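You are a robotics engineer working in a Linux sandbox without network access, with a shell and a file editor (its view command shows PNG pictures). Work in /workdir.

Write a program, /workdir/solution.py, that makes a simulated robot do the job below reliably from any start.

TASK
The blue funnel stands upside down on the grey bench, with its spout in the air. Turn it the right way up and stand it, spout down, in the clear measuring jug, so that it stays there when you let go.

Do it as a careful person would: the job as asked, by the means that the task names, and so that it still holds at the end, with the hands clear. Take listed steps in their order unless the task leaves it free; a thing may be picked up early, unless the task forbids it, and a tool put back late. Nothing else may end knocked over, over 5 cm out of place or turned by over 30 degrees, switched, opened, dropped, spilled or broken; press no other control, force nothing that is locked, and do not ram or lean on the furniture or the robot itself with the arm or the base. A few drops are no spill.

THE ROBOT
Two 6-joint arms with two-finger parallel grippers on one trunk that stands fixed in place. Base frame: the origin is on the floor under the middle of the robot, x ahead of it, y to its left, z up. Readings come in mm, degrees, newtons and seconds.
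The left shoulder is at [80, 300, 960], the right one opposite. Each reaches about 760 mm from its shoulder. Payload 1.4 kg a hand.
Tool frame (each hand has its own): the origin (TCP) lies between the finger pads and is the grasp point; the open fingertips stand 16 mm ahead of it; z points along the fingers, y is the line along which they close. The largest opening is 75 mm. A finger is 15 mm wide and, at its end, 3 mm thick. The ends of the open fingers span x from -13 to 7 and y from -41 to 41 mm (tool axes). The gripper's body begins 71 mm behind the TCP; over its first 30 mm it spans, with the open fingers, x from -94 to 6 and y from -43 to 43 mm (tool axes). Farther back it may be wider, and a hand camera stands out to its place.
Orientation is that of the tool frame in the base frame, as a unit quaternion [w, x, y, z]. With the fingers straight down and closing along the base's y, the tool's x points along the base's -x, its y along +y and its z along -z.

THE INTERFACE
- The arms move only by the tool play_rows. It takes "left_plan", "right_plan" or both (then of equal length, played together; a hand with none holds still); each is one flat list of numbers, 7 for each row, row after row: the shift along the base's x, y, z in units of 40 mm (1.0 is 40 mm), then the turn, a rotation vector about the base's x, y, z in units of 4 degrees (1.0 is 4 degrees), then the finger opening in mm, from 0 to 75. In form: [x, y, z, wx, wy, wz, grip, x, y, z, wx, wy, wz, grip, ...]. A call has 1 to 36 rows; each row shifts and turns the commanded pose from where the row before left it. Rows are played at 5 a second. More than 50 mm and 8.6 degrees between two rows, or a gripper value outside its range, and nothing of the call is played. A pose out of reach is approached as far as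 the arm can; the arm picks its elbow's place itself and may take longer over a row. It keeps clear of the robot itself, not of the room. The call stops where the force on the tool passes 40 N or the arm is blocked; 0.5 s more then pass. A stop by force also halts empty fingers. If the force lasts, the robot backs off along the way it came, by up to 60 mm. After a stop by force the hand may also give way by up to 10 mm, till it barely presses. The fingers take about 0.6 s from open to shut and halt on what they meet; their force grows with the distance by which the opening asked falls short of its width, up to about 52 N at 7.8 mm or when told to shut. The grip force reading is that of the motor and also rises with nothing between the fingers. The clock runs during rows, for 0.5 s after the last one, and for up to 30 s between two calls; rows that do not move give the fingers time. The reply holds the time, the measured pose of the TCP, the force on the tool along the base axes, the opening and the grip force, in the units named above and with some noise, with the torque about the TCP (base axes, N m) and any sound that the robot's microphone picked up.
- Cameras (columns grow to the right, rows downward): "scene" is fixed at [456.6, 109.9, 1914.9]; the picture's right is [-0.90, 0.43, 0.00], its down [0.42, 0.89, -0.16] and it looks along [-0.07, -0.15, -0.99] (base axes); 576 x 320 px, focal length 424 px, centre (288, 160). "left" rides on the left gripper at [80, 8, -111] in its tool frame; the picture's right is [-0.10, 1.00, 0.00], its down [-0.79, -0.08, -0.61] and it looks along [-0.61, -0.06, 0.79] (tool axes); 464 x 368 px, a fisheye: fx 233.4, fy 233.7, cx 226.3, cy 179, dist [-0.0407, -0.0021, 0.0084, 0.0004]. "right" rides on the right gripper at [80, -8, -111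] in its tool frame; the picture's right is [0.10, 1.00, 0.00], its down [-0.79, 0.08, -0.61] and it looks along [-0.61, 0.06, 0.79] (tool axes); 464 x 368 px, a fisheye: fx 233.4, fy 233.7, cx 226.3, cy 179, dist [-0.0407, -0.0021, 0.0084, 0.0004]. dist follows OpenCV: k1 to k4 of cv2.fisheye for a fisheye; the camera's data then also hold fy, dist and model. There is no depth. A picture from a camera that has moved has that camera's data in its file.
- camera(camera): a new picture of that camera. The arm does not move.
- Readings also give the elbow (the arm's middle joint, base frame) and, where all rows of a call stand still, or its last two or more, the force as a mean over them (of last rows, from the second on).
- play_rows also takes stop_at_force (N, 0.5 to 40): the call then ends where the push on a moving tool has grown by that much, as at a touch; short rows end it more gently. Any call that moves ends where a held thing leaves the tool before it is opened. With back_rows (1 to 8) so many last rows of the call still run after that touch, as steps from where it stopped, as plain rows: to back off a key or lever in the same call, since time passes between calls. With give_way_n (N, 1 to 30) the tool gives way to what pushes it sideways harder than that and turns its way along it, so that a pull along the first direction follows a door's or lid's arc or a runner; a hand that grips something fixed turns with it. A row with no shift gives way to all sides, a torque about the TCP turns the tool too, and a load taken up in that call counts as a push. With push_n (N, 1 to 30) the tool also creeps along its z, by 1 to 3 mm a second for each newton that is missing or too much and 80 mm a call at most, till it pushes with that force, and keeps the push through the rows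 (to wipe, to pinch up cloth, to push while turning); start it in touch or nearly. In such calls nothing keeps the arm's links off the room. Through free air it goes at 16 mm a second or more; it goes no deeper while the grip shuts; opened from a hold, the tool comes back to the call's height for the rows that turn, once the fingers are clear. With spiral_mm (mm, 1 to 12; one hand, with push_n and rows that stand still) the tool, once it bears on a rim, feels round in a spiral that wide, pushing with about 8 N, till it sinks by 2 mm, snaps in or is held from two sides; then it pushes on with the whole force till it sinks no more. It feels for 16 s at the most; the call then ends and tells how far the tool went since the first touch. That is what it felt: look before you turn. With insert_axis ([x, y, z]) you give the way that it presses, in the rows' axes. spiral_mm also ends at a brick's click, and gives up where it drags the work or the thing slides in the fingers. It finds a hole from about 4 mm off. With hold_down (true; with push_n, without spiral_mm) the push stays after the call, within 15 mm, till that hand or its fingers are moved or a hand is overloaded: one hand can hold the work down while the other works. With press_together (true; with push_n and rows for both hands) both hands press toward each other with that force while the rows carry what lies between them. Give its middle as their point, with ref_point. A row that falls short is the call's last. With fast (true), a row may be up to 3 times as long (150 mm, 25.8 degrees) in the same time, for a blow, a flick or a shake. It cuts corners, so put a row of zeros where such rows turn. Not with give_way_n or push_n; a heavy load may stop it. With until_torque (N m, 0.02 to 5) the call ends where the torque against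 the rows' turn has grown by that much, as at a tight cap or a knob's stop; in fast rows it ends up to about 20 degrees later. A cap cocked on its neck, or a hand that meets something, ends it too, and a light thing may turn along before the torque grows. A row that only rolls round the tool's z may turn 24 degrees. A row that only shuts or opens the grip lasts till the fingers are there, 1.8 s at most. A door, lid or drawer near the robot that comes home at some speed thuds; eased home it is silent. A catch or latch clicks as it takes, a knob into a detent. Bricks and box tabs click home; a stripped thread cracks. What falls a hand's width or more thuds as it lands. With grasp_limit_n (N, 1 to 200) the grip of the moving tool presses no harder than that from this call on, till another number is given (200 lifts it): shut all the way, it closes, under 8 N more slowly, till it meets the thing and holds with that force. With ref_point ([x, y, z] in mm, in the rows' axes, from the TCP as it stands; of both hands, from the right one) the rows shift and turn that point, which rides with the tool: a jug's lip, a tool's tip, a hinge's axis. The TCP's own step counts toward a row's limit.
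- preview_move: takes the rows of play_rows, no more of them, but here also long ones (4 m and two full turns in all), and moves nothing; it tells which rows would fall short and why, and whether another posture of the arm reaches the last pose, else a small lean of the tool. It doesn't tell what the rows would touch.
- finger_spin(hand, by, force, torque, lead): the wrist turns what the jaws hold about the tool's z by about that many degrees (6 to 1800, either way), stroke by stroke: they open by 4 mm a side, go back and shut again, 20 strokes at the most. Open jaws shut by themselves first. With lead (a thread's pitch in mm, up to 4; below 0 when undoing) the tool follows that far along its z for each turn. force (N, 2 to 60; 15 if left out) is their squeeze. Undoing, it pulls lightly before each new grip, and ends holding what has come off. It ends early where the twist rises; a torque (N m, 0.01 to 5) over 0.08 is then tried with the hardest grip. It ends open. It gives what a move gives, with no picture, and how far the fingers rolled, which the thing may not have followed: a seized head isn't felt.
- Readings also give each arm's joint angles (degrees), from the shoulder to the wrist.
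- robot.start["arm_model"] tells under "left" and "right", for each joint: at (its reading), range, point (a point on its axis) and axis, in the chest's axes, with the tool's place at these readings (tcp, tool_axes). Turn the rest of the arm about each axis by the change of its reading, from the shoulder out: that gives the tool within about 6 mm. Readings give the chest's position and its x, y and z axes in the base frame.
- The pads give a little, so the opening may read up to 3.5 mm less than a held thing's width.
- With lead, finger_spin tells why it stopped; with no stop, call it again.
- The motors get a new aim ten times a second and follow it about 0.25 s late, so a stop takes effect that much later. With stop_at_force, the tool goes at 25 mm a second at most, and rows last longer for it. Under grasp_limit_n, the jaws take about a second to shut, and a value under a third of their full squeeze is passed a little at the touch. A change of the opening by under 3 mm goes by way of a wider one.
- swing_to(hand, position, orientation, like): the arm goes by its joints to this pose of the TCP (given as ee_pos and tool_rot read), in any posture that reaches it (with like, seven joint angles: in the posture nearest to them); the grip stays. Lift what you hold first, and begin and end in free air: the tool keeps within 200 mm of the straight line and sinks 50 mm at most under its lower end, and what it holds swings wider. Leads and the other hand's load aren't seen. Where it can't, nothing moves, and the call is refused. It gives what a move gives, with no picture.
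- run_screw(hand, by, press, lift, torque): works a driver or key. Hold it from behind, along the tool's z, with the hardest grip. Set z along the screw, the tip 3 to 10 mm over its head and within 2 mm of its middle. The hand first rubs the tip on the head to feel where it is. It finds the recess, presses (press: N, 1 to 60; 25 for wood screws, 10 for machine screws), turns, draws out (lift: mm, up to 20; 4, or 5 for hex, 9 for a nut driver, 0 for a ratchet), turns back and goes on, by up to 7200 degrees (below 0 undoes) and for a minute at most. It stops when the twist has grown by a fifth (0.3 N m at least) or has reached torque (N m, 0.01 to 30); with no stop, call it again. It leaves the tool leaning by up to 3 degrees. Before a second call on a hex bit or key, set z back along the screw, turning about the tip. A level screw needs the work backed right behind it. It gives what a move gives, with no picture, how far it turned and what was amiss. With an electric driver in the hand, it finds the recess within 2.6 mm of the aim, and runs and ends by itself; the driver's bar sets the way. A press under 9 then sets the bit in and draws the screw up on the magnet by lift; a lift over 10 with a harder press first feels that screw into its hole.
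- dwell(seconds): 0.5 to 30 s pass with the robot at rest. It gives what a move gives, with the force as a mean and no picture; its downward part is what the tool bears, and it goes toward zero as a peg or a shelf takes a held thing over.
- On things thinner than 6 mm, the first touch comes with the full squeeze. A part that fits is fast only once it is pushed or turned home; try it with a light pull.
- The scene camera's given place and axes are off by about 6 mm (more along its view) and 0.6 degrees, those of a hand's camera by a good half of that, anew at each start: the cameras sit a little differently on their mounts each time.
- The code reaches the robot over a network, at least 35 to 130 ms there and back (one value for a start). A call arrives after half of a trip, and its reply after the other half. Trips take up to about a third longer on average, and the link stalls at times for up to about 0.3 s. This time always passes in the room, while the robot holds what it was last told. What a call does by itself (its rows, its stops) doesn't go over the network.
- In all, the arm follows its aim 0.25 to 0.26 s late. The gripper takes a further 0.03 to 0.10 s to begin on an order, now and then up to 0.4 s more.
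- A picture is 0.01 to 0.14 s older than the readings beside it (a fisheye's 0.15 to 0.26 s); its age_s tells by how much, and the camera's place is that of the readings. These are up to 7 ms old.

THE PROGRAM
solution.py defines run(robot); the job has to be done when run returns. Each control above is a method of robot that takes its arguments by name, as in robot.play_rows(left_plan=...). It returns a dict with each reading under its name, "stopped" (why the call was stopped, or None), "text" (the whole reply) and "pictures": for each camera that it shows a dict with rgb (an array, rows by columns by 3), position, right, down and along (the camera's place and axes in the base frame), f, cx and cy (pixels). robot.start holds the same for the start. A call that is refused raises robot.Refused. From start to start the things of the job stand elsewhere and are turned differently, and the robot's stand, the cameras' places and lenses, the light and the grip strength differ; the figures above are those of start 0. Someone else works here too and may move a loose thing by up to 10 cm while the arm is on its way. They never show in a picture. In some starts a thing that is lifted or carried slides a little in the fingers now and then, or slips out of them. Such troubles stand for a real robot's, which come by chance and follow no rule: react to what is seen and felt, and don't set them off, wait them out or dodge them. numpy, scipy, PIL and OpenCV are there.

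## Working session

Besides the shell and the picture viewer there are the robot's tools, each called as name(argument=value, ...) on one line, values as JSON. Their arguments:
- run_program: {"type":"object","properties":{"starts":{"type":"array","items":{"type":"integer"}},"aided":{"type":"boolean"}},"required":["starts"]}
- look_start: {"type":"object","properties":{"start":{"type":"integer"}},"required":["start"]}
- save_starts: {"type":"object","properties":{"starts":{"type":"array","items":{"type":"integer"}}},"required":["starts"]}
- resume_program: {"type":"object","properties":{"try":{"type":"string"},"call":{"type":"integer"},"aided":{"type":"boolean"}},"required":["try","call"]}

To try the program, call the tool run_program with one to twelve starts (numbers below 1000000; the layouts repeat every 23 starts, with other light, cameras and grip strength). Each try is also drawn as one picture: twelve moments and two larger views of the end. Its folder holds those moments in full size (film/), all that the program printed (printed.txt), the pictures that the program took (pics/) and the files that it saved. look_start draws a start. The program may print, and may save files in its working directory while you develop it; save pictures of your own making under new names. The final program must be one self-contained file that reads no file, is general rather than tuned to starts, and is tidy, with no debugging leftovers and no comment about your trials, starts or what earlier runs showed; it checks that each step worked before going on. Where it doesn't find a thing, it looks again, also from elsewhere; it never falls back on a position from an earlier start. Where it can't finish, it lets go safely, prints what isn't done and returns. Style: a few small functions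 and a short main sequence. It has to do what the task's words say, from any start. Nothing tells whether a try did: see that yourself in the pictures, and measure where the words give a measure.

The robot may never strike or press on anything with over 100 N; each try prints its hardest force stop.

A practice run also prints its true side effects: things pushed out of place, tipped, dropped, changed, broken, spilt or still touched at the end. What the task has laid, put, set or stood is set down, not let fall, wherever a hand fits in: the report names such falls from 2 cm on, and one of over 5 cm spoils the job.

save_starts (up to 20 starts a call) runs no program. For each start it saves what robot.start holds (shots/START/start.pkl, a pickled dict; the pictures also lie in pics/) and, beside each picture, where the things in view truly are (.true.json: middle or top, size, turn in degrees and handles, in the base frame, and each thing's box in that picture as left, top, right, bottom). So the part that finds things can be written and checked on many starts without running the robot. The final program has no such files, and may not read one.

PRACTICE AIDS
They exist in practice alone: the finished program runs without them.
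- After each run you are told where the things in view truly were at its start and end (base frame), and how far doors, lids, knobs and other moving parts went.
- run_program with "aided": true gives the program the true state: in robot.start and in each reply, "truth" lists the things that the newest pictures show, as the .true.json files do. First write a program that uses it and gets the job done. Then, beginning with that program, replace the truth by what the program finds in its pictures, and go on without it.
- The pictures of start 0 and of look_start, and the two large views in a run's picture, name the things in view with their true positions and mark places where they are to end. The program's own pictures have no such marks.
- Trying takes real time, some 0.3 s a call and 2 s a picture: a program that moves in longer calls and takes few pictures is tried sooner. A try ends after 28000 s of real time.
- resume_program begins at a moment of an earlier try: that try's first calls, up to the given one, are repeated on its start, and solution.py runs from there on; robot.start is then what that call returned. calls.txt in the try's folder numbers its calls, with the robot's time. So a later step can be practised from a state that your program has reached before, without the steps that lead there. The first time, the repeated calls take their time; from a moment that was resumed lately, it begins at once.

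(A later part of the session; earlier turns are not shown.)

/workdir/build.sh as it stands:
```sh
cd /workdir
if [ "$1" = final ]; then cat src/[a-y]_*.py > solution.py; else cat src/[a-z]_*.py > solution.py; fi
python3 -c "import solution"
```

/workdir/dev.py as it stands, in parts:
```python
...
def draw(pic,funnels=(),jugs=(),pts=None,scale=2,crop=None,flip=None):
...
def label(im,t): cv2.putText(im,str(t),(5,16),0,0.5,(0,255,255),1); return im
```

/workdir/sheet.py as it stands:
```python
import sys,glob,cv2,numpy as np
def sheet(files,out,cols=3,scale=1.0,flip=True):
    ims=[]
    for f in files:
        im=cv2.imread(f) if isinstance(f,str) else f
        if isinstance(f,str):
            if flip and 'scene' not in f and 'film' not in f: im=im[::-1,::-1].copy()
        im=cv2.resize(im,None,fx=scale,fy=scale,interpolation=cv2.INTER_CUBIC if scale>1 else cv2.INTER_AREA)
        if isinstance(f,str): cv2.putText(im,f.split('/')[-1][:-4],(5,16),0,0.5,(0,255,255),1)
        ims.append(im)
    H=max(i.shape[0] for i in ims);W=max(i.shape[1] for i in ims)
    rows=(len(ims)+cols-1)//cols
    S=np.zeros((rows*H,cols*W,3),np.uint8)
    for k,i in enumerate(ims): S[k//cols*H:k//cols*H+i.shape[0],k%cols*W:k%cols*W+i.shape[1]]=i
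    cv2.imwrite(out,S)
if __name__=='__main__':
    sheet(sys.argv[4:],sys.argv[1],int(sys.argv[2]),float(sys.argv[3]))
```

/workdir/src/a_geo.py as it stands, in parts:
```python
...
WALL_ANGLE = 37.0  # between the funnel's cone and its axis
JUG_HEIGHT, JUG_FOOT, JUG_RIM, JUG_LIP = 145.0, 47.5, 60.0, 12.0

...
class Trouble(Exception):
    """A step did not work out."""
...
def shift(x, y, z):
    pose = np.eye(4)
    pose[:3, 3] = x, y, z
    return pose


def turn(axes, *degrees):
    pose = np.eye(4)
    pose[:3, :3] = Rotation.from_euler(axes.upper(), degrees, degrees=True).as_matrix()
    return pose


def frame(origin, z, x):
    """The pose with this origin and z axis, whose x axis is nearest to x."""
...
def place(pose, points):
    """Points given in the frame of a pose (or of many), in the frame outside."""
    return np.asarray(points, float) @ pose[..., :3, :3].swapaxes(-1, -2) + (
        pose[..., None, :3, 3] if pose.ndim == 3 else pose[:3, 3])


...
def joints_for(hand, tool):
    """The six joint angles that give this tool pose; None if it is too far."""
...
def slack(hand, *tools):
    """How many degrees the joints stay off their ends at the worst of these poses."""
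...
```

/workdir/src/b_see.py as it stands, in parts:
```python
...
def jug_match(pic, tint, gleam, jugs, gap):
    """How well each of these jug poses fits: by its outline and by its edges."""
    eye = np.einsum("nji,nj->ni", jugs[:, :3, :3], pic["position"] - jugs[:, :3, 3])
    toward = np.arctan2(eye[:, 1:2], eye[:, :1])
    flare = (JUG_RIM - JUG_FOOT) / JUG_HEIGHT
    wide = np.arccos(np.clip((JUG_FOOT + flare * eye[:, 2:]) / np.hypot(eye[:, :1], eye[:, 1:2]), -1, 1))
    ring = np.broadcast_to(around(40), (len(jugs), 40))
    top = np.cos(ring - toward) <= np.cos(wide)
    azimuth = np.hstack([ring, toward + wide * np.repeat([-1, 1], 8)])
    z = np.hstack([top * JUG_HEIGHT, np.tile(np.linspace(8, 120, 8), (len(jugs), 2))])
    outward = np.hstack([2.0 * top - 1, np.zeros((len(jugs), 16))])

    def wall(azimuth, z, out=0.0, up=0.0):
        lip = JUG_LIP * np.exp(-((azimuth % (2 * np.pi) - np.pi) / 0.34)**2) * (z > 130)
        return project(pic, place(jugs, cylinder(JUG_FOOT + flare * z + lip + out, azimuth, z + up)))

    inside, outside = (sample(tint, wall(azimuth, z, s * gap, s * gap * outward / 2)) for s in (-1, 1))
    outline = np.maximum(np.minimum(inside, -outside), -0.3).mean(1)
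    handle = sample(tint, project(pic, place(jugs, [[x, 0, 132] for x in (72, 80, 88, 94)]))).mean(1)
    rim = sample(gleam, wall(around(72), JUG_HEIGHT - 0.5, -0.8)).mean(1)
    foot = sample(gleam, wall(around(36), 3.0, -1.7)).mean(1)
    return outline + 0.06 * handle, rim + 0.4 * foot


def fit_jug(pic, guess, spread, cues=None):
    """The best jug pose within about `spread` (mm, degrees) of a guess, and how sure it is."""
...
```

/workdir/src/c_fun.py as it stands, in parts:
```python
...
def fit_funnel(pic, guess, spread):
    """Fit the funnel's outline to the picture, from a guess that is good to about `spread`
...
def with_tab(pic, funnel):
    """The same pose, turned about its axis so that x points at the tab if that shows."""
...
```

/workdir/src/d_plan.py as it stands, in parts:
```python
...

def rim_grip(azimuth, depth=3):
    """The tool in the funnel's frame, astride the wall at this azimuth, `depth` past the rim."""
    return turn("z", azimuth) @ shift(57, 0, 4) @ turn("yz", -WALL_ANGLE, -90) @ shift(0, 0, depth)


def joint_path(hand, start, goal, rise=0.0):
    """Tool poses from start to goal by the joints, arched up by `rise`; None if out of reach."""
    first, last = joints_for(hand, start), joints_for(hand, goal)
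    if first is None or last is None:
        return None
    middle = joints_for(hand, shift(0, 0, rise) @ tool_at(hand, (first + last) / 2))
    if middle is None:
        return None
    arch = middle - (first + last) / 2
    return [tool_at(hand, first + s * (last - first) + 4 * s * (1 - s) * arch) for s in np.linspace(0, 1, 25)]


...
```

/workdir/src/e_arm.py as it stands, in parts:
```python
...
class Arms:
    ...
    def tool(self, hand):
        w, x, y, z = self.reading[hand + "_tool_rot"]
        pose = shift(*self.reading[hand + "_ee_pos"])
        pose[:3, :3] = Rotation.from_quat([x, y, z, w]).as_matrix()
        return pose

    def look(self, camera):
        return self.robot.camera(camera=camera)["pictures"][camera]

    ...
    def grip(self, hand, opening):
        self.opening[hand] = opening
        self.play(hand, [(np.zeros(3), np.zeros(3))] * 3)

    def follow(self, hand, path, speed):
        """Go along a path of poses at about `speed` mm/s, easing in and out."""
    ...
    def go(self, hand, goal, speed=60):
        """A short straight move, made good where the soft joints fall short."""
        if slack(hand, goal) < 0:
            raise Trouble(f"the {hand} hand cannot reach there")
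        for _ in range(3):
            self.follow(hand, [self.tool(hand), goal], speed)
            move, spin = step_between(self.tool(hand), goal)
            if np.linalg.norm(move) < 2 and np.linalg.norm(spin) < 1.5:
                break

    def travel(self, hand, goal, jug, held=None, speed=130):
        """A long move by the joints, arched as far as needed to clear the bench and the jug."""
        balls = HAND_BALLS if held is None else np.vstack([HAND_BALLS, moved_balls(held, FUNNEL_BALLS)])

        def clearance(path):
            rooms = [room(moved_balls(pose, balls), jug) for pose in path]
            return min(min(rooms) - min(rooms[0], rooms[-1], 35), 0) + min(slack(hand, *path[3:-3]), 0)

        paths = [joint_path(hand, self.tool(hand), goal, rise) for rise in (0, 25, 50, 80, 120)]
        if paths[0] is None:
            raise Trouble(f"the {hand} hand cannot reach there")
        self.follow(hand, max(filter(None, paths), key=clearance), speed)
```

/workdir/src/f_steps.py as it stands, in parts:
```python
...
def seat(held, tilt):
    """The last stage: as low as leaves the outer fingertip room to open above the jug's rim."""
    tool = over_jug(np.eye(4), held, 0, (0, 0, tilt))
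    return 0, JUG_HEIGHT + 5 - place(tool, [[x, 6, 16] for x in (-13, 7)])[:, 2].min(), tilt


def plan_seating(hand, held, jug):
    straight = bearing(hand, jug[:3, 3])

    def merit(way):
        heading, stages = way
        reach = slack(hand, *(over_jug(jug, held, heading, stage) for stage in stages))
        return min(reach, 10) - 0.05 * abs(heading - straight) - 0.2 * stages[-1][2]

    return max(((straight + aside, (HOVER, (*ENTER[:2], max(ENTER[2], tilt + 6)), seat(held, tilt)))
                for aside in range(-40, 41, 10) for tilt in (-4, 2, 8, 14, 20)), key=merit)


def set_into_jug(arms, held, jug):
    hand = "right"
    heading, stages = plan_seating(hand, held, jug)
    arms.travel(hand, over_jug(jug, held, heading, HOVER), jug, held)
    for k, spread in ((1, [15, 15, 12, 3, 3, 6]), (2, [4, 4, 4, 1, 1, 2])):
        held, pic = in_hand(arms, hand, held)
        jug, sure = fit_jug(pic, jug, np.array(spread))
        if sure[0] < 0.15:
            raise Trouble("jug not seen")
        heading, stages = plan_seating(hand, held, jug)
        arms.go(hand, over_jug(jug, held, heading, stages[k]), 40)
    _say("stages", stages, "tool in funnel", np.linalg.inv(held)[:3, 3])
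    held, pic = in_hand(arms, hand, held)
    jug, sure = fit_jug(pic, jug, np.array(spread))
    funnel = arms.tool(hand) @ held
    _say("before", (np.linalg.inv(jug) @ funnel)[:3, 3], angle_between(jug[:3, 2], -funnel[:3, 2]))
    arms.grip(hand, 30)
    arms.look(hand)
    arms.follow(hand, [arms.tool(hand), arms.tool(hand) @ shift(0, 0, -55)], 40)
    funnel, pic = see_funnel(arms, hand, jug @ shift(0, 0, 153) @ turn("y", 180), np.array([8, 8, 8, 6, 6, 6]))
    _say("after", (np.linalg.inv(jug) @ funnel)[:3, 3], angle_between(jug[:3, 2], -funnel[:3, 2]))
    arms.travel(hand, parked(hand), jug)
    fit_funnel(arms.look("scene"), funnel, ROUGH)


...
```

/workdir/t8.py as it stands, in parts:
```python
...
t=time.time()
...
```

View /workdir/runs/009_start3/film.png

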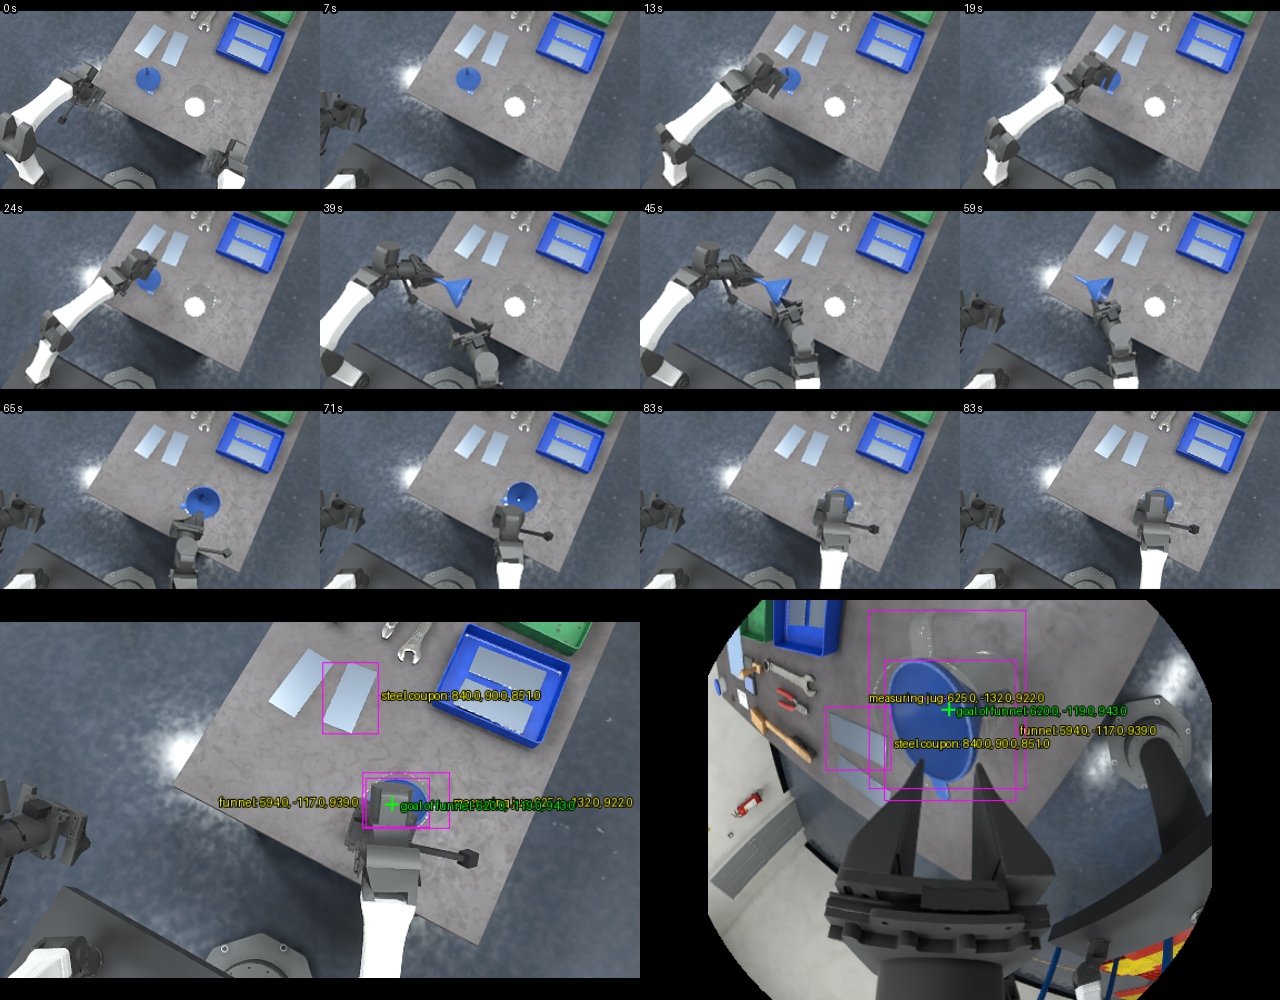

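```bash
cd /workdir && cat > rel.py <<'EOF'
from dev import *
import sys
ims=[]
for a in sys.argv[1:]:
    r,idx=a.split(':')
    LOG,PICS=pickle.load(open(glob.glob(f'runs/{r}')[0]+'/log.pkl','rb'))
    for i in map(int,idx.split(',')):
        p=PICS[i]; i%=len(PICS); L=[l for l in LOG if l['pic']==i]
        J=[l['out'][0] for l in L if 'jug' in l['fn']][-1:]
        im=draw(p,[],J)
        ims.append(label(im[250:700,290:760].copy(),f"{r} {i}"))
sheet(ims,'pics/a.png',4)
EOF
python3 rel.py 009_start0:11,12,13,14 009_start3:10,11,12,13 009_start4:11,12,13,14
```

```text
(no output)
```

View /workdir/pics/a.png

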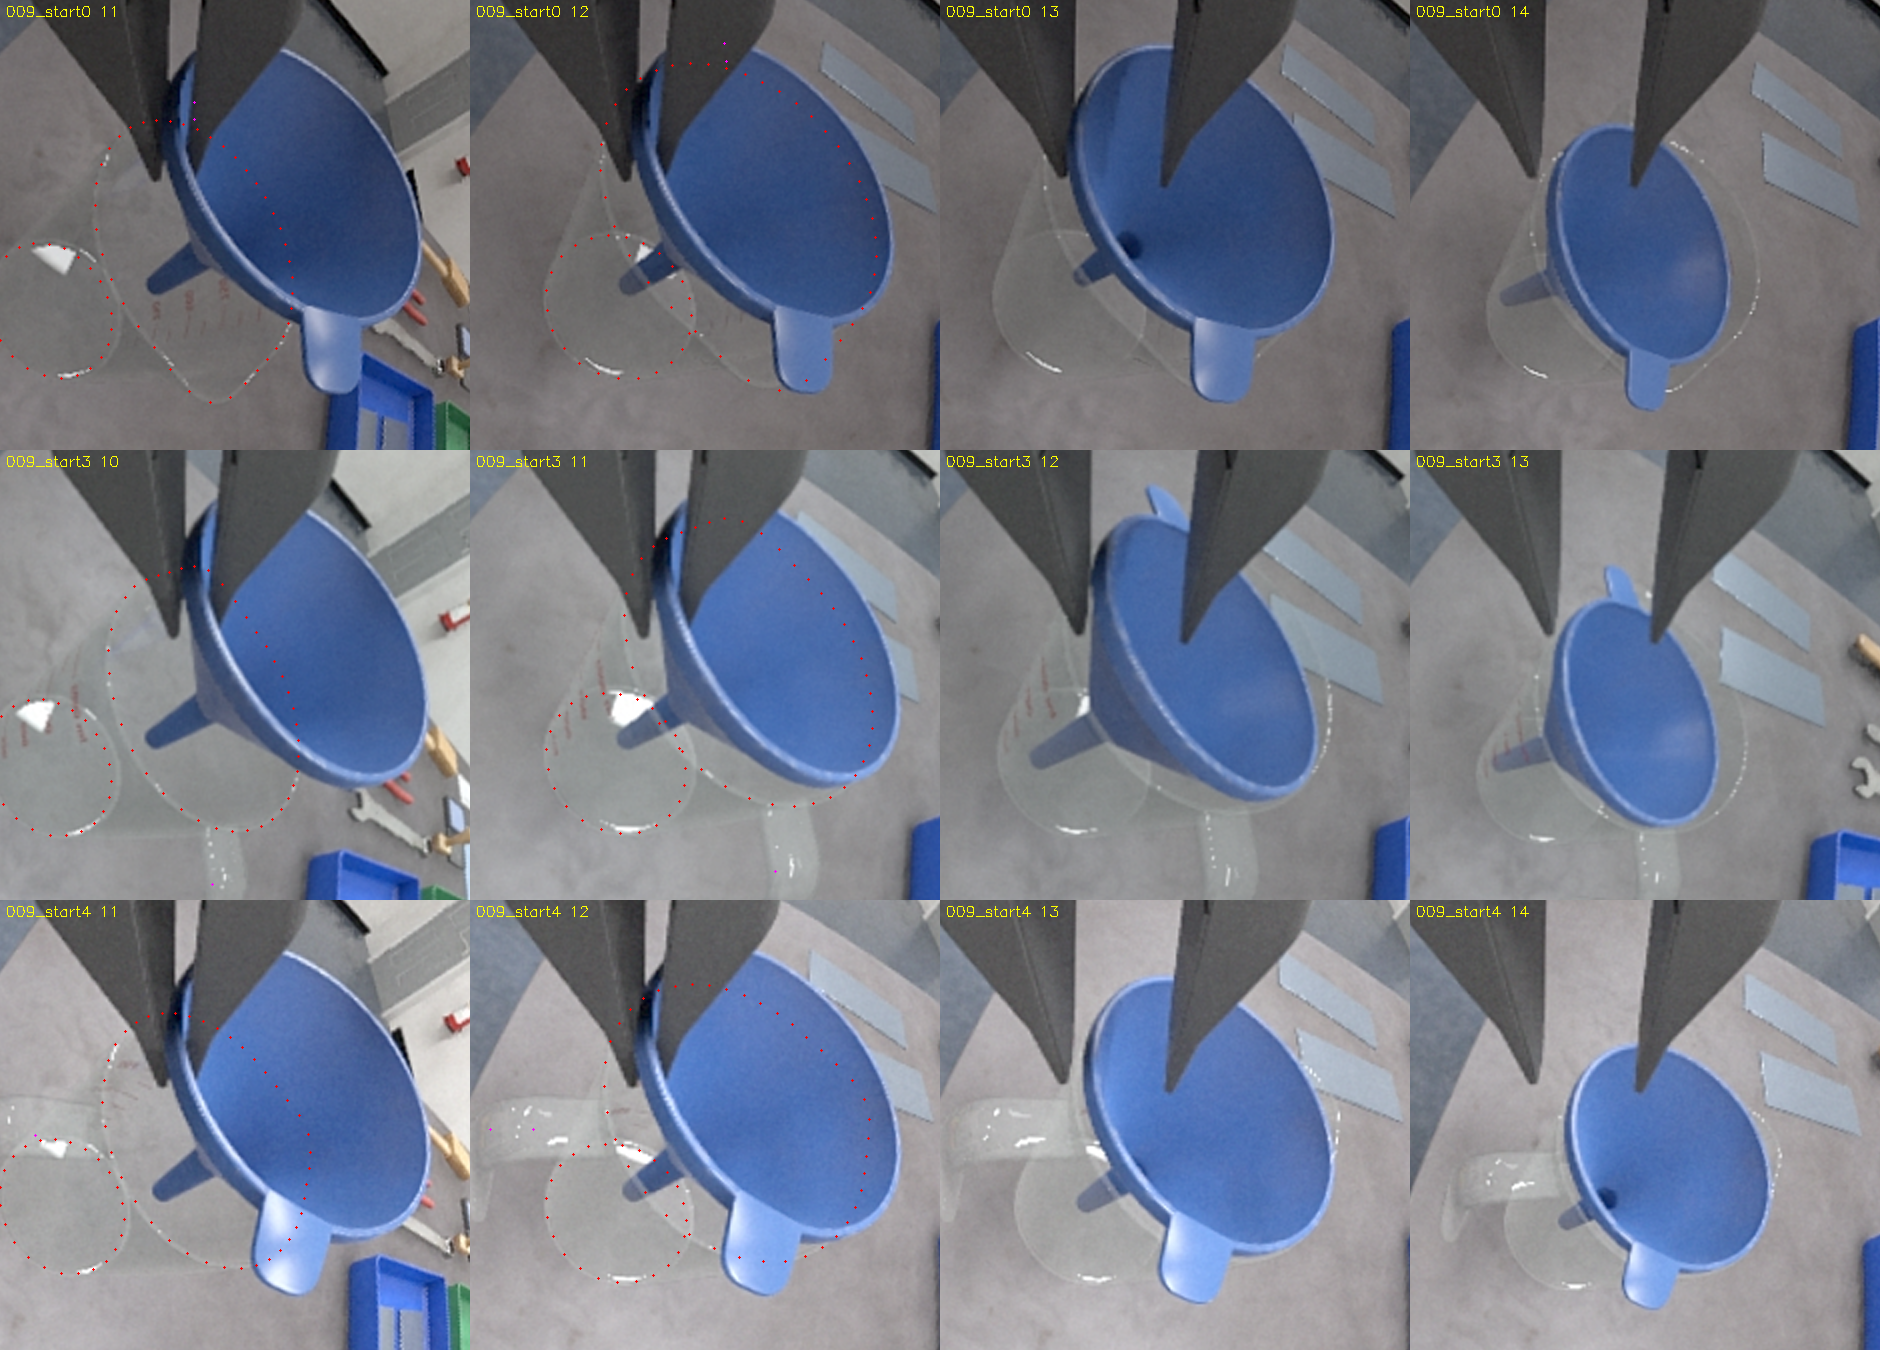

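```bash
cd /workdir && cat > relerr.py <<'EOF'
from dev import *
import sys
for d in sorted(sum([glob.glob(f'runs/{a}*') for a in sys.argv[1:]],[])):
    LOG,PICS=pickle.load(open(d+'/log.pkl','rb'))
    for i,p in enumerate(PICS):
        L=[l for l in LOG if l['pic']==i]
        F=[l for l in L if l['fn']=='fit_funnel']; J=[l for l in L if l['fn']=='fit_jug']
        if not(F and J and p['truth']): continue
        if '-v' in sys.argv and i==10: print(p['truth'])
        T={t['name']:t for t in (p['truth'] if isinstance(p['truth'],list) else sum(p['truth'].values(),[]))}
        f=F[-1]['out'][0]; j=J[-1]['out'][0]
        tf=T['funnel']; tj=T['measuring jug']
        key=lambda t:np.array(t.get('middle',t.get('middle_mm')),float)
        g=lambda t:[v for k,v in t.items() if 'turn' in k][0]
        u=lambda a:np.array([np.cos(np.radians(a)),np.sin(np.radians(a)),0])
        true=key(tf)-10*u(g(tf))-(key(tj)-14.5*u(g(tj))+[0,0,72.5])
        R=frame([0,0,0],j[:3,2],[1,0,0])[:3,:3]
        est=(place(f,[0,0,62.5])-place(j,[0,0,145]))@R
        print(d[5:],i,'est',est,'true',true,'err',est-true,'q',np.array(J[-1]['out'][1]))
EOF
python3 relerr.py 009 -v | cut -c1-700
```

```text
[{'name': 'funnel', 'centre': [486.0, -143.0, 1089.0], 'size': [135.0, 115.0, 125.0], 'yaw': -79.0, 'tilt': 144, 'foot_top_z': [999.0, 1178.0]}, {'name': 'measuring jug', 'centre': [495.0, -115.0, 922.0], 'size': [173.0, 120.0, 145.0], 'yaw': 105.0, 'tilt': 0, 'foot_top_z': [850.0, 995.0], 'handles': [[474.0, -37.0, 930.0]]}]Traceback (most recent call last):
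  File "/workdir/relerr.py", line 16, in <module>
    true=key(tf)-10*u(g(tf))-(key(tj)-14.5*u(g(tj))+[0,0,72.5])
                      ~^^^^
  File "/workdir/relerr.py", line 14, in <lambda>
    g=lambda t:[v for k,v in t.items() if 'turn' in k][0]
               ~~~~~~~~~~~~~~~~~~~~~~~~~~~~~~~~~~~~~~~^^^
IndexError: list index out of range
```

```bash
cd /workdir && sed -i "s/key=lambda t:.*/key=lambda t:np.array(t['centre'],float)/; s/g=lambda t:.*/g=lambda t:t['yaw']/" relerr.py && sed -i "s/'q',np.array(J\[-1\]\['out'\]\[1\]))/'q',np.array(J[-1]['out'][1]),'tilt',180-tf['tilt'],round(angle_between(j[:3,2],-f[:3,2])),'jugtilt',tj['tilt'])/" relerr.py && cat >> relerr.py <<'EOF'
    print('   after:',[ (180-t['tilt'],t['foot_top_z']) for p in PICS[-3:] for t in (p['truth'] or []) if t['name']=='funnel'])
EOF
python3 relerr.py 009 | cut -c1-220
```

```text
009_start0 10 est [-8.53 -3.16 89.36] true [-14.66  -4.18  94.5 ] err [ 6.13  1.02 -5.14] q [0.49 0.38] tilt 36 38 jugtilt 0
009_start0 11 est [3.77 1.48 1.41] true [ 1.51 -0.15  4.5 ] err [ 2.26  1.62 -3.09] q [0.31 0.27] tilt 12 13 jugtilt 0
009_start0 12 est [ -2.36   1.87 -49.71] true [ -4.66  -3.18 -39.5 ] err [  2.3    5.04 -10.21] q [0.21 0.18] tilt 6 5 jugtilt 0
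   after: [(4, [879.0, 1015.0]), (19, [858.0, 1020.0]), (19, [858.0, 1020.0])]
009_start1 10 est [-11.63  -4.4   72.72] true [-14.68  -6.48  77.5 ] err [ 3.05  2.08 -4.78] q [0.5  0.35] tilt 36 37 jugtilt 0
009_start1 11 est [ 3.01 -1.02  0.75] true [-0.03 -3.52  4.5 ] err [ 3.04  2.5  -3.75] q [0.33 0.26] tilt 13 14 jugtilt 0
009_start1 12 est [  8.51   4.31 -27.78] true [  5.97   1.48 -24.5 ] err [ 2.54  2.83 -3.28] q [0.29 0.21] tilt 6 8 jugtilt 0
   after: [(4, [880.0, 1013.0]), (4, [875.0, 1009.0]), (4, [875.0, 1009.0])]
009_start2 9 est [ -1.5  -18.24  77.54] true [ -5.88 -26.32  85.5 ] err [ 4.37  8.07 -7.96] q [0.33 0.28] tilt 34 35 jugtilt 0
009_start2 10 est [ 6.2  -3.06  1.29] true [ 3.08 -8.26  7.5 ] err [ 3.13  5.21 -6.21] q [0.33 0.19] tilt 11 13 jugtilt 0
009_start2 11 est [ -3.37  -2.56 -38.91] true [ -5.75  -7.28 -33.5 ] err [ 2.38  4.72 -5.41] q [0.32 0.13] tilt 6 5 jugtilt 0
   after: [(6, [870.0, 1012.0]), (6, [870.0, 1012.0]), (6, [870.0, 1012.0])]
009_start3 9 est [-12.35  -0.13  82.82] true [-16.74  -3.64  84.5 ] err [ 4.39  3.5  -1.68] q [0.51 0.35] tilt 36 37 jugtilt 0
009_start3 10 est [1.55 0.95 1.63] true [-1.46 -1.44  3.5 ] err [ 3.    2.39 -1.87] q [0.47 0.26] tilt 11 12 jugtilt 0
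009_start3 11 est [ -7.14  -2.52 -40.38] true [ -8.32  -4.33 -41.5 ] err [1.18 1.82 1.12] q [0.32 0.21] tilt 7 5 jugtilt 0
   after: [(7, [883.0, 1023.0]), (17, [864.0, 1021.0]), (19, [857.0, 1020.0])]
009_start4 10 est [-4.79  7.62 78.96] true [-8.27  6.83 78.5 ] err [3.47 0.79 0.46] q [0.43 0.48] tilt 33 34 jugtilt 0
009_start4 11 est [ 5.26 -4.65 -1.56] true [ 1.77 -6.31  2.5 ] err [ 3.5   1.66 -4.06] q [0.31 0.22] tilt 12 13 jugtilt 0
009_start4 12 est [ -4.04  -1.77 -37.49] true [ -7.23  -4.31 -31.5 ] err [ 3.19  2.54 -5.99] q [0.28 0.15] tilt 5 4 jugtilt 0
   after: [(6, [871.0, 1015.0]), (6, [871.0, 1015.0]), (6, [871.0, 1015.0])]
009_start5 9 est [ 8.75 10.78 69.37] true [ 4.34  7.23 76.5 ] err [ 4.41  3.56 -7.13] q [0.53 0.31] tilt 34 36 jugtilt 0
009_start5 10 est [ 0.38 -0.54  1.43] true [-1.48 -2.13  6.5 ] err [ 1.86  1.59 -5.07] q [0.39 0.24] tilt 10 12 jugtilt 0
009_start5 11 est [ -4.63  -2.2  -36.77] true [ -6.48  -5.13 -32.5 ] err [ 1.85  2.93 -4.27] q [0.29 0.14] tilt 6 4 jugtilt 0
   after: [(3, [875.0, 1009.0]), (3, [875.0, 1009.0]), (3, [875.0, 1009.0])]
```

```bash
cd /workdir && cat > calib.py <<'EOF'
from dev import *
import dev,sys
S=[]
for d in sorted(sum([glob.glob(f'runs/{a}*') for a in sys.argv[1:]],[])):
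    LOG,PICS=pickle.load(open(d+'/log.pkl','rb'))
    for i,p in enumerate(PICS):
        L=[l for l in LOG if l['pic']==i]
        F=[l for l in L if l['fn']=='fit_funnel']; J=[l for l in L if l['fn']=='fit_jug']
        if F and J and p['truth'] and p['name']=='right': S.append((p,F[-1]['out'][0],J[-1]['out'][0]))
u=lambda a:np.array([np.cos(np.radians(a)),np.sin(np.radians(a)),0])
def errs(refit=False):
    E=[];A=[];Q=[];C=[]
    for p,f,j in S:
        q=0
        if refit: f,q=fit_funnel(p,f,np.array([8,8,8,2,2,2]))
        T={t['name']:t for t in p['truth']}; tf=T['funnel']; tj=T['measuring jug']
        ft=with_tab(p,f)[0]
        true=np.array(tf['centre'])-10*u(tf['yaw'])-(np.array(tj['centre'])-14.5*u(tj['yaw'])+[0,0,72.5])
        R=frame([0,0,0],j[:3,2],[1,0,0])[:3,:3]
        E.append((place(f,[0,0,62.5])-place(j,[0,0,145]))@R-true); Q.append(q)
        A.append(np.column_stack([(place(f,[0,0,10])-p['position'])@R,-(place(j,[0,0,145])-p['position'])@R]))
        r=p['reading']; t=np.linalg.inv(f)@np.r_[r['right_ee_pos'],1]; C.append(np.hypot(t[0],t[1])+.75*t[2])
    E=np.array(E);A=np.array(A)
    x=np.linalg.lstsq(A.reshape(-1,2),E.ravel(),rcond=None)[0]
    print('mean',E.mean(0),'sd',E.std(0),'scale%',100*x,'resid',(E-A@x).mean(0),(E-A@x).std(0),'q',np.mean(Q),'const',np.mean(C),np.std(C))
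errs()
for prof in ([(0,57.5),(5,57.5),(70,8.5),(125,6)],[(0,56.5),(5,56.5),(70,8.5),(125,6)],[(0,56),(5,56),(70,8.5),(125,6)],[(0,56.5),(4,56.5),(70,8),(125,5.5)],[(0,56),(6,56),(68,8),(124,5.5)]):
    dev.FUNNEL_PROFILE=prof; print(prof); errs(True)
EOF
python3 calib.py 009
```

```text
mean [ 3.11  2.99 -4.35] sd [1.14 1.76 2.72] scale% [-0.64 -3.43] resid [ 0.17 -0.6  -0.54] [0.86 1.52 2.81] q 0.0 const 56.18959132613311 3.005386494405101
[(0, 57.5), (5, 57.5), (70, 8.5), (125, 6)]
mean [ 3.13  2.99 -4.35] sd [1.15 1.77 2.72] scale% [-0.65 -3.44] resid [ 0.19 -0.61 -0.53] [0.85 1.52 2.82] q 0.7595355548490882 const 56.16202409991488 3.009269589171635
[(0, 56.5), (5, 56.5), (70, 8.5), (125, 6)]
mean [ 2.1   1.45 -3.55] sd [1.08 1.66 2.7 ] scale% [-1.95 -3.47] resid [ 0.25 -0.64 -0.46] [0.82 1.46 2.78] q 0.7437052491923055 const 55.40858311308599 2.9597820521912315
[(0, 56), (5, 56), (70, 8.5), (125, 6)]
mean [ 1.58  0.71 -3.17] sd [1.03 1.66 2.72] scale% [-2.59 -3.49] resid [ 0.26 -0.64 -0.44] [0.82 1.49 2.76] q 0.7316907444563135 const 55.029253825797554 2.9657958801879416
[(0, 56.5), (4, 56.5), (70, 8), (125, 5.5)]
mean [ 1.83  1.09 -3.64] sd [1.05 1.66 2.7 ] scale% [-2.37 -3.62] resid [ 0.19 -0.69 -0.62] [0.88 1.51 2.81] q 0.7572048537833697 const 54.89589414825525 2.9491890899703037
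[(0, 56), (6, 56), (68, 8), (124, 5.5)]
mean [ 0.99  0.12 -2.88] sd [1.09 1.69 2.8 ] scale% [-3.18 -3.51] resid [ 0.15 -0.57 -0.44] [0.89 1.55 2.8 ] q 0.7598386767201659 const 55.60567560230924 2.976537824248109
```

```bash
cd /workdir && cat > calib2.py <<'EOF'
from dev import *
import dev,sys,re
S=[]
for d in sorted(sum([glob.glob(f'runs/{a}*') for a in sys.argv[1:]],[])):
    LOG,PICS=pickle.load(open(d+'/log.pkl','rb'))
    for i,p in enumerate(PICS):
        L=[l for l in LOG if l['pic']==i]
        F=[l for l in L if l['fn']=='fit_funnel']; J=[l for l in L if l['fn']=='fit_jug']
        if F and J and p['truth'] and p['name']=='right': S.append((p,F[-1]['out'][0],J[-1]['out'][0]))
u=lambda a:np.array([np.cos(np.radians(a)),np.sin(np.radians(a)),0])
src=open('src/b_see.py').read()
def errs(rim,foot,ridge,fridge,fz):
    exec(src.replace('- 0.5, -0.8)',f'- 0.5, {ridge})').replace('3.0, -1.7)',f'{fz}, {fridge})'),dev.__dict__)
    dev.JUG_RIM=rim; dev.JUG_FOOT=foot
    E=[];A=[];Q=[]
    for p,f,j in S:
        j,q=dev.fit_jug(p,j,np.array([6,6,6,1.5,1.5,3]))
        T={t['name']:t for t in p['truth']}; tf=T['funnel']; tj=T['measuring jug']
        true=np.array(tf['centre'])-10*u(tf['yaw'])-(np.array(tj['centre'])-14.5*u(tj['yaw'])+[0,0,72.5])
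        R=frame([0,0,0],j[:3,2],[1,0,0])[:3,:3]
        E.append((place(f,[0,0,62.5])-place(j,[0,0,145]))@R-true); Q.append(q)
    E=np.array(E)
    print(rim,foot,ridge,fridge,fz,'mean',E.mean(0),'sd',E.std(0),'q',100*np.mean(Q,0),flush=True)
for a in [(60,47.5,-.8,-1.7,3),(60,47.5,0,-1.7,3),(60,47.5,.8,-1.7,3),(60,47.5,0,-.5,3),(60,47.5,0,-.5,1),(60,47.5,0,-1.7,1),(61,48.5,-.8,-1.7,3),(61,48.5,-.8,-1.7,1),(62,49,-.8,-1.7,3),(62,49,-.8,-1.7,1),(61,49,0,-1.7,1),(60,49,0,-1.7,1),(59,48.5,2,-1,1)]: errs(*a)
EOF
python3 calib2.py 009
```

```text
60 47.5 -0.8 -1.7 3 mean [ 3.13  3.14 -4.63] sd [1.12 1.92 3.19] q [38.   25.29]
60 47.5 0 -1.7 3 mean [ 2.7   2.24 -4.37] sd [1.27 2.04 3.68] q [37.36 23.86]
60 47.5 0.8 -1.7 3 mean [ 2.65  1.86 -5.19] sd [1.24 2.67 3.98] q [37.5  21.81]
60 47.5 0 -0.5 3 mean [ 2.53  2.18 -4.16] sd [1.15 2.   3.16] q [36.76 24.71]
60 47.5 0 -0.5 1 mean [ 2.68  2.23 -4.39] sd [1.17 2.15 3.31] q [37.54 23.13]
60 47.5 0 -1.7 1 mean [ 2.62  2.13 -4.18] sd [1.13 2.15 3.51] q [37.24 23.41]
61 48.5 -0.8 -1.7 3 mean [ 1.58  1.09 -2.55] sd [1.08 1.69 2.84] q [38.68 26.27]
61 48.5 -0.8 -1.7 1 mean [ 1.51  1.09 -2.59] sd [1.   1.9  3.24] q [38.59 25.29]
62 49 -0.8 -1.7 3 mean [ 0.34 -0.62 -1.18] sd [1.1  1.64 3.02] q [39.39 25.27]
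62 49 -0.8 -1.7 1 mean [ 0.14 -0.67 -1.03] sd [0.95 1.99 3.49] q [38.86 24.53]
61 49 0 -1.7 1 mean [ 1.01  0.2  -2.37] sd [1.26 2.03 3.61] q [39.57 24.12]
60 49 0 -1.7 1 mean [ 2.06  1.72 -3.69] sd [1.08 1.72 2.98] q [39.4  25.68]
59 48.5 2 -1 1 mean [ 2.46  1.81 -5.43] sd [1.52 2.88 3.66] q [35.3  21.93]
```

```bash
cd /workdir && python3 - <<'EOF'
import re
def sub(f,a,b):
    s=open(f).read(); assert a in s,(f,a); open(f,'w').write(s.replace(a,b))
sub('src/a_geo.py','145.0, 47.5, 60.0, 12.0','145.0, 49.0, 61.5, 12.0')
sub('src/d_plan.py','def rim_grip(azimuth, depth=3):','def rim_grip(azimuth, depth=-1):')
sub('src/d_plan.py','''def joint_path(hand, start, goal, rise=0.0):
    """Tool poses from start to goal by the joints, arched up by `rise`; None if out of reach."""
    first, last = joints_for(hand, start), joints_for(hand, goal)
    if first is None or last is None:
        return None
''','''def joint_path(hand, first, last, rise):
    """Tool poses from the first joint angles to the last, arched up by `rise`; None if out of reach."""
''')
sub('src/e_arm.py','''        paths = [joint_path(hand, self.tool(hand), goal, rise) for rise in (0, 25, 50, 80, 120)]
        if paths[0] is None:
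            raise Trouble(f"the {hand} hand cannot reach there")
''','''        if slack(hand, goal) < 0:
            raise Trouble(f"the {hand} hand cannot reach there")
        first = np.delete(self.reading[hand + "_joint angles"], 2)
        paths = [joint_path(hand, first, joints_for(hand, goal), rise) for rise in (0, 25, 50, 80, 120)]
''')
sub('src/f_steps.py','return 0, JUG_HEIGHT + 5 -','return -2, JUG_HEIGHT + 9 -')
sub('src/f_steps.py','(-4, 2, 8, 14, 20)','(-2, 4, 10, 16, 22)')
sub('src/f_steps.py','''    for k, spread in ((1, [15, 15, 12, 3, 3, 6]), (2, [4, 4, 4, 1, 1, 2])):''','''    for k, spread in ((1, [15, 15, 12, 3, 3, 6]), (2, [5, 5, 5, 1, 1, 2]), (2, [4, 4, 4, 1, 1, 2])):''')
sub('src/f_steps.py','''arms.grip(hand, 30)
    arms.look(hand)
    arms.follow(hand, [arms.tool(hand), arms.tool(hand) @ shift(0, 0, -55)], 40)''','''arms.grip(hand, 32)
    arms.look(hand)
    away = shift(*place(turn("z", heading), [-50, 0, 30]))
    arms.follow(hand, [arms.tool(hand), away @ arms.tool(hand)], 40)''')
EOF
cat > summ.py <<'EOF'
from dev import *
import sys
u=lambda a:np.array([np.cos(np.radians(a)),np.sin(np.radians(a)),0])
for d in sorted(sum([glob.glob(f'runs/{a}*') for a in sys.argv[1:]],[]),key=lambda s:(s[:8],int(s.split('start')[1]))):
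    LOG,PICS=pickle.load(open(d+'/log.pkl','rb'))
    tr=open(d+'/trace.txt').read().split('\n')
    ft=[180-t['tilt'] for p in PICS[-3:] for t in (p['truth'] or []) if t['name']=='funnel']
    print(d[5:],'true tilt',ft,*[re.sub(r'np.float64|\s+',' ',re.sub(r'(\.\d)\d+',r'\1',l)) for l in tr if l.startswith(('before','after','stages','!'))] if (re:=__import__('re')) else '') if False else None
    import re
    print(d[5:],'true tilt',ft,*[re.sub(r'np.float64|\s+',' ',re.sub(r'(\.\d)\d+',r'\1',l)).replace('stages ((40, 140, 35), ','') for l in tr if l.startswith(('before','after','stages','!'))])
EOF
sed -i '/if False else None/d' summ.py
sh build.sh; python3 t8.py 2>&1 | tail -5
```

```text
034_right [ -2.99   0.96 -14.34] [ 0.1   2.67 -0.52] [0.39 0.3 ]
038_right [-5.9   2.22 -8.  ] [0.84 3.   8.15] [0.42 0.35]
006_left [  4.66 -18.46  10.64] [ 2.67  3.75 -0.92] [0.27 0.01]
009_left [  3.48 -16.8    5.45] [1.89 2.15 1.06] [0.31 0.01]
020_left [  4.33 -13.94  12.51] [ 2.99  4.22 -0.64] [0.29 0.02]
```

run_program(starts=[0,3,6,7,8,9,10,11,12,13,14,15], aided=true)

```text
start 0: the program ran to its end; ended at 88 s after 48 calls; force stops 0; side effects: none; picture: runs/010_start0/film.png
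truly, at the start (base frame, mm): funnel middle [503.0, 179.0, 912.0], turned 37.0 degrees; measuring jug middle [495.0, -115.0, 922.0], turned 105.0 degrees; steel coupon middle [720.0, 260.0, 851.0], turned 174.0 degrees; steel coupon middle [740.0, 140.0, 851.0], turned -175.0 degrees
truly, at the end (base frame, mm): funnel middle [497.0, -139.0, 943.0], turned -73.0 degrees; measuring jug middle [495.0, -115.0, 922.0], turned 105.0 degrees

start 3: the program ran to its end; ended at 89 s after 49 calls; force stops 0; side effects: none; picture: runs/010_start3/film.png
truly, at the start (base frame, mm): funnel middle [639.0, 123.0, 912.0], turned -143.0 degrees; measuring jug middle [633.0, -128.0, 922.0], turned -67.0 degrees; steel coupon middle [820.0, 210.0, 851.0], turned 174.0 degrees
truly, at the end (base frame, mm): funnel middle [609.0, -115.0, 941.0], turned 121.0 degrees; measuring jug middle [633.0, -128.0, 922.0], turned -67.0 degrees
truly, parts that move: safety drawer slides from 0 (shut) to 400 (open) mm: 0 at the start, 0 to 0 on the way, 0 at the end

start 6: the program ran to its end; ended at 78 s after 41 calls; force stops 0; side effects: none; picture: runs/010_start6/film.png
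truly, at the start (base frame, mm): funnel middle [444.0, 95.0, 912.0], turned -73.0 degrees; measuring jug middle [513.0, -315.0, 922.0], turned -49.0 degrees; steel coupon middle [720.0, 160.0, 851.0], turned 174.0 degrees; safety drawer middle [708.0, 122.0, 734.0], slid to 0.0 (shut 0.0, open 400.0); steel coupon middle [740.0, 40.0, 851.0], turned -175.0 degrees
truly, at the end (base frame, mm): funnel middle [506.0, -297.0, 942.0], turned 64.0 degrees; measuring jug middle [513.0, -315.0, 922.0], turned -49.0 degrees
truly, parts that move: safety drawer slides from 0 (shut) to 400 (open) mm: 0 at the start, 0 to 0 on the way, 0 at the end

start 7: the program ran to its end; ended at 92 s after 48 calls; force stops 0; side effects: none; picture: runs/010_start7/film.png
truly, at the start (base frame, mm): funnel middle [536.0, 56.0, 912.0], turned -115.0 degrees; measuring jug middle [551.0, -161.0, 922.0], turned 78.0 degrees; steel coupon middle [770.0, 260.0, 851.0], turned 174.0 degrees; steel coupon middle [790.0, 140.0, 851.0], turned -175.0 degrees
truly, at the end (base frame, mm): funnel middle [522.0, -163.0, 940.0], turned 125.0 degrees; measuring jug middle [551.0, -161.0, 922.0], turned 78.0 degrees

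start 8: the program ran to its end; ended at 87 s after 48 calls; force stops 0; side effects: none; picture: runs/010_start8/film.png
truly, at the start (base frame, mm): funnel middle [549.0, 213.0, 912.0], turned 165.0 degrees; measuring jug middle [609.0, -168.0, 922.0], turned -4.0 degrees; steel coupon middle [770.0, 260.0, 851.0], turned 174.0 degrees; safety drawer middle [758.0, 222.0, 734.0], slid to 0.0 (shut 0.0, open 400.0); steel coupon middle [790.0, 140.0, 851.0], turned -175.0 degrees
truly, at the end (base frame, mm): funnel middle [596.0, -177.0, 943.0], turned -97.0 degrees; measuring jug middle [609.0, -168.0, 922.0], turned -4.0 degrees
truly, parts that move: safety drawer slides from 0 (shut) to 400 (open) mm: 0 at the start, 0 to 0 on the way, 0 at the end

start 9: the program ran to its end; ended at 90 s after 46 calls; force stops 0; side effects: none; picture: runs/010_start9/film.png
truly, at the start (base frame, mm): funnel middle [528.0, 173.0, 912.0], turned -89.0 degrees; measuring jug middle [519.0, -101.0, 922.0], turned 170.0 degrees; steel coupon middle [720.0, 260.0, 851.0], turned 174.0 degrees; steel coupon middle [740.0, 140.0, 851.0], turned -175.0 degrees
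truly, at the end (base frame, mm): funnel middle [534.0, -97.0, 942.0], turned 71.0 degrees; measuring jug middle [519.0, -101.0, 922.0], turned 170.0 degrees

start 10: the program ran to its end; ended at 91 s after 49 calls; force stops 0; side effects: none; picture: runs/010_start10/film.png
truly, at the start (base frame, mm): funnel middle [565.0, 234.0, 912.0], turned -75.0 degrees; measuring jug middle [516.0, -73.0, 922.0], turned 154.0 degrees; steel coupon middle [770.0, 260.0, 851.0], turned 174.0 degrees; steel coupon middle [790.0, 140.0, 851.0], turned -175.0 degrees
truly, at the end (base frame, mm): funnel middle [531.0, -77.0, 941.0], turned 54.0 degrees; measuring jug middle [516.0, -72.0, 922.0], turned 154.0 degrees

start 11: the program ran to its end; ended at 70 s after 35 calls; force stops 0; side effects: jug was pushed out of place; funnel is still touched; picture: runs/010_start11/film.png
truly, at the start (base frame, mm): funnel middle [635.0, 116.0, 912.0], turned -103.0 degrees; measuring jug middle [615.0, -170.0, 922.0], turned -176.0 degrees; steel coupon middle [820.0, 210.0, 851.0], turned 174.0 degrees
truly, at the end (base frame, mm): funnel middle [619.0, -222.0, 1007.0], turned 67.0 degrees; measuring jug middle [567.0, -282.0, 922.0], turned 155.0 degrees
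Traceback (most recent call last):
  File "solution.py", line 745, in run
    _run(_Robot(robot))
    ~~~~^^^^^^^^^^^^^^^
  File "solution.py", line 697, in run
    set_into_jug(arms, held, jug)
    ~~~~~~~~~~~~^^^^^^^^^^^^^^^^^
  File "solution.py", line 674, in set_into_jug
    raise Trouble("jug not seen")
<run_path>.Trouble: jug not seen

start 12: the program ran to its end; ended at 84 s after 43 calls; force stops 0; side effects: none; picture: runs/010_start12/film.png
truly, at the start (base frame, mm): funnel middle [572.0, 82.0, 912.0], turned -108.0 degrees; measuring jug middle [675.0, -136.0, 922.0], turned 166.0 degrees; steel coupon middle [770.0, 160.0, 851.0], turned 174.0 degrees; safety drawer middle [758.0, 122.0, 734.0], slid to 0.0 (shut 0.0, open 400.0)
truly, at the end (base frame, mm): funnel middle [690.0, -127.0, 942.0], turned 119.0 degrees; measuring jug middle [674.0, -136.0, 922.0], turned 165.0 degrees
truly, parts that move: safety drawer slides from 0 (shut) to 400 (open) mm: 0 at the start, 0 to 0 on the way, 0 at the end

start 13: the program ran to its end; ended at 86 s after 44 calls; force stops 0; side effects: none; picture: runs/010_start13/film.png
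truly, at the start (base frame, mm): funnel middle [453.0, 36.0, 912.0], turned 75.0 degrees; measuring jug middle [472.0, -235.0, 922.0], turned 113.0 degrees; steel coupon middle [720.0, 210.0, 851.0], turned 174.0 degrees; safety drawer middle [708.0, 172.0, 734.0], slid to 0.0 (shut 0.0, open 400.0); steel coupon middle [740.0, 90.0, 851.0], turned -175.0 degrees
truly, at the end (base frame, mm): funnel middle [477.0, -259.0, 943.0], turned -83.0 degrees; measuring jug middle [472.0, -235.0, 922.0], turned 113.0 degrees
truly, parts that move: safety drawer slides from 0 (shut) to 400 (open) mm: 0 at the start, 0 to 0 on the way, 0 at the end

start 14: the program ran to its end; ended at 97 s after 50 calls; force stops 0; side effects: none; picture: runs/010_start14/film.png
truly, at the start (base frame, mm): funnel middle [466.0, 174.0, 912.0], turned 127.0 degrees; measuring jug middle [507.0, -84.0, 922.0], turned -90.0 degrees; steel coupon middle [720.0, 210.0, 851.0], turned 174.0 degrees; steel coupon middle [740.0, 90.0, 851.0], turned -175.0 degrees
truly, at the end (base frame, mm): funnel middle [482.0, -82.0, 941.0], turned -100.0 degrees; measuring jug middle [504.0, -85.0, 922.0], turned -90.0 degrees

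start 15: the program ran to its end; ended at 86 s after 46 calls; force stops 0; side effects: none; picture: runs/010_start15/film.png
truly, at the start (base frame, mm): funnel middle [520.0, 178.0, 912.0], turned -138.0 degrees; measuring jug middle [450.0, -137.0, 922.0], turned -49.0 degrees; steel coupon middle [720.0, 160.0, 851.0], turned 174.0 degrees; safety drawer middle [708.0, 122.0, 734.0], slid to 0.0 (shut 0.0, open 400.0); steel coupon middle [740.0, 40.0, 851.0], turned -175.0 degrees
truly, at the end (base frame, mm): funnel middle [433.0, -116.0, 943.0], turned 118.0 degrees; measuring jug middle [450.0, -137.0, 922.0], turned -49.0 degrees
truly, parts that move: safety drawer slides from 0 (shut) to 400 (open) mm: 0 at the start, 0 to 0 on the way, 0 at the end
```

```bash
cd /workdir && python3 summ.py 010
```

```text
010_start0 true tilt [3, 3, 3] (10, 60, 12), (-2,  (26.3), -2)) tool in funnel [ 6.6 50.3 1.5] before [ -0.1 -2.2 169.6] 1.7 after [ -0.1 1.3 148.3] 3.0
010_start3 true tilt [1, 14, 14] (10, 60, 12), (-2,  (36.2), 4)) tool in funnel [ 5.4 -56. 5.9] before [ 1.8 4. 182.5] 4.1 after [ 0.4 -3.4 153.3] 11.5
010_start6 true tilt [1, 1, 1] (10, 60, 12), (-2,  (26.9), -2)) tool in funnel [-22.6 -49.5 2.5] before [ -1. 0.7 174.7] 1.8 after [ -0.5 -1. 153.6] 1.0
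010_start7 true tilt [12, 19, 19] (10, 60, 12), (-2,  (27.7), -2)) tool in funnel [ 13.8 -54.7 3.5] before [ 1. -4.3 166.4] 3.2 after [ 0.3 -1. 138.9] 18.8
010_start8 true tilt [2, 2, 2] (10, 60, 12), (-2,  (26.2), -2)) tool in funnel [26.5 48.5 1.7] before [ 3. 0.7 167.5] 2.0 after [ 1. 3.8 157. ] 4.4
010_start9 true tilt [3, 2, 2] (10, 60, 12), (-2,  (28.3), -2)) tool in funnel [-37.4 -35.9 3.6] before [ -4.1 1.4 174.9] 2.0 after [ 1.7 3.8 153.8] 1.1
010_start10 true tilt [4, 6, 6] (10, 60, 12), (-2,  (30.4), -2)) tool in funnel [-50.3 -22.2 6.1] before [ -4.2 -2.2 169.5] 2.5 after [ 1.6 -1.2 146.9] 4.2
010_start11 true tilt [87, 29, 10]
010_start12 true tilt [15, 6, 6] (10, 60, 22), (-2,  (44.4), 16)) tool in funnel [ 5.7 -55.9 3.4] before [ -2.2 0.8 188.1] 15.6 after [ -0.5 0.2 153.4] 8.0
010_start13 true tilt [1, 1, 1] (10, 60, 12), (-2,  (28.5), -2)) tool in funnel [ 5.2 55.3 3.9] before [ -0.4 -1.2 175.6] 0.5 after [ 2.1 0.5 152.1] 0.6
010_start14 true tilt [4, 19, 19] (10, 60, 12), (-2,  (27.8), -2)) tool in funnel [29.4 46.8 3.4] before [ -0.8 2.7 172.1] 2.1 after [ 0.7 -7. 147.9] 17.8
010_start15 true tilt [1, 1, 1] (10, 60, 12), (-2,  (29.2), -2)) tool in funnel [ -4.9 -55.8 4.9] before [ 1.1 2.1 178. ] 2.0 after [ -2.1 -1.4 155. ] 2.4
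```

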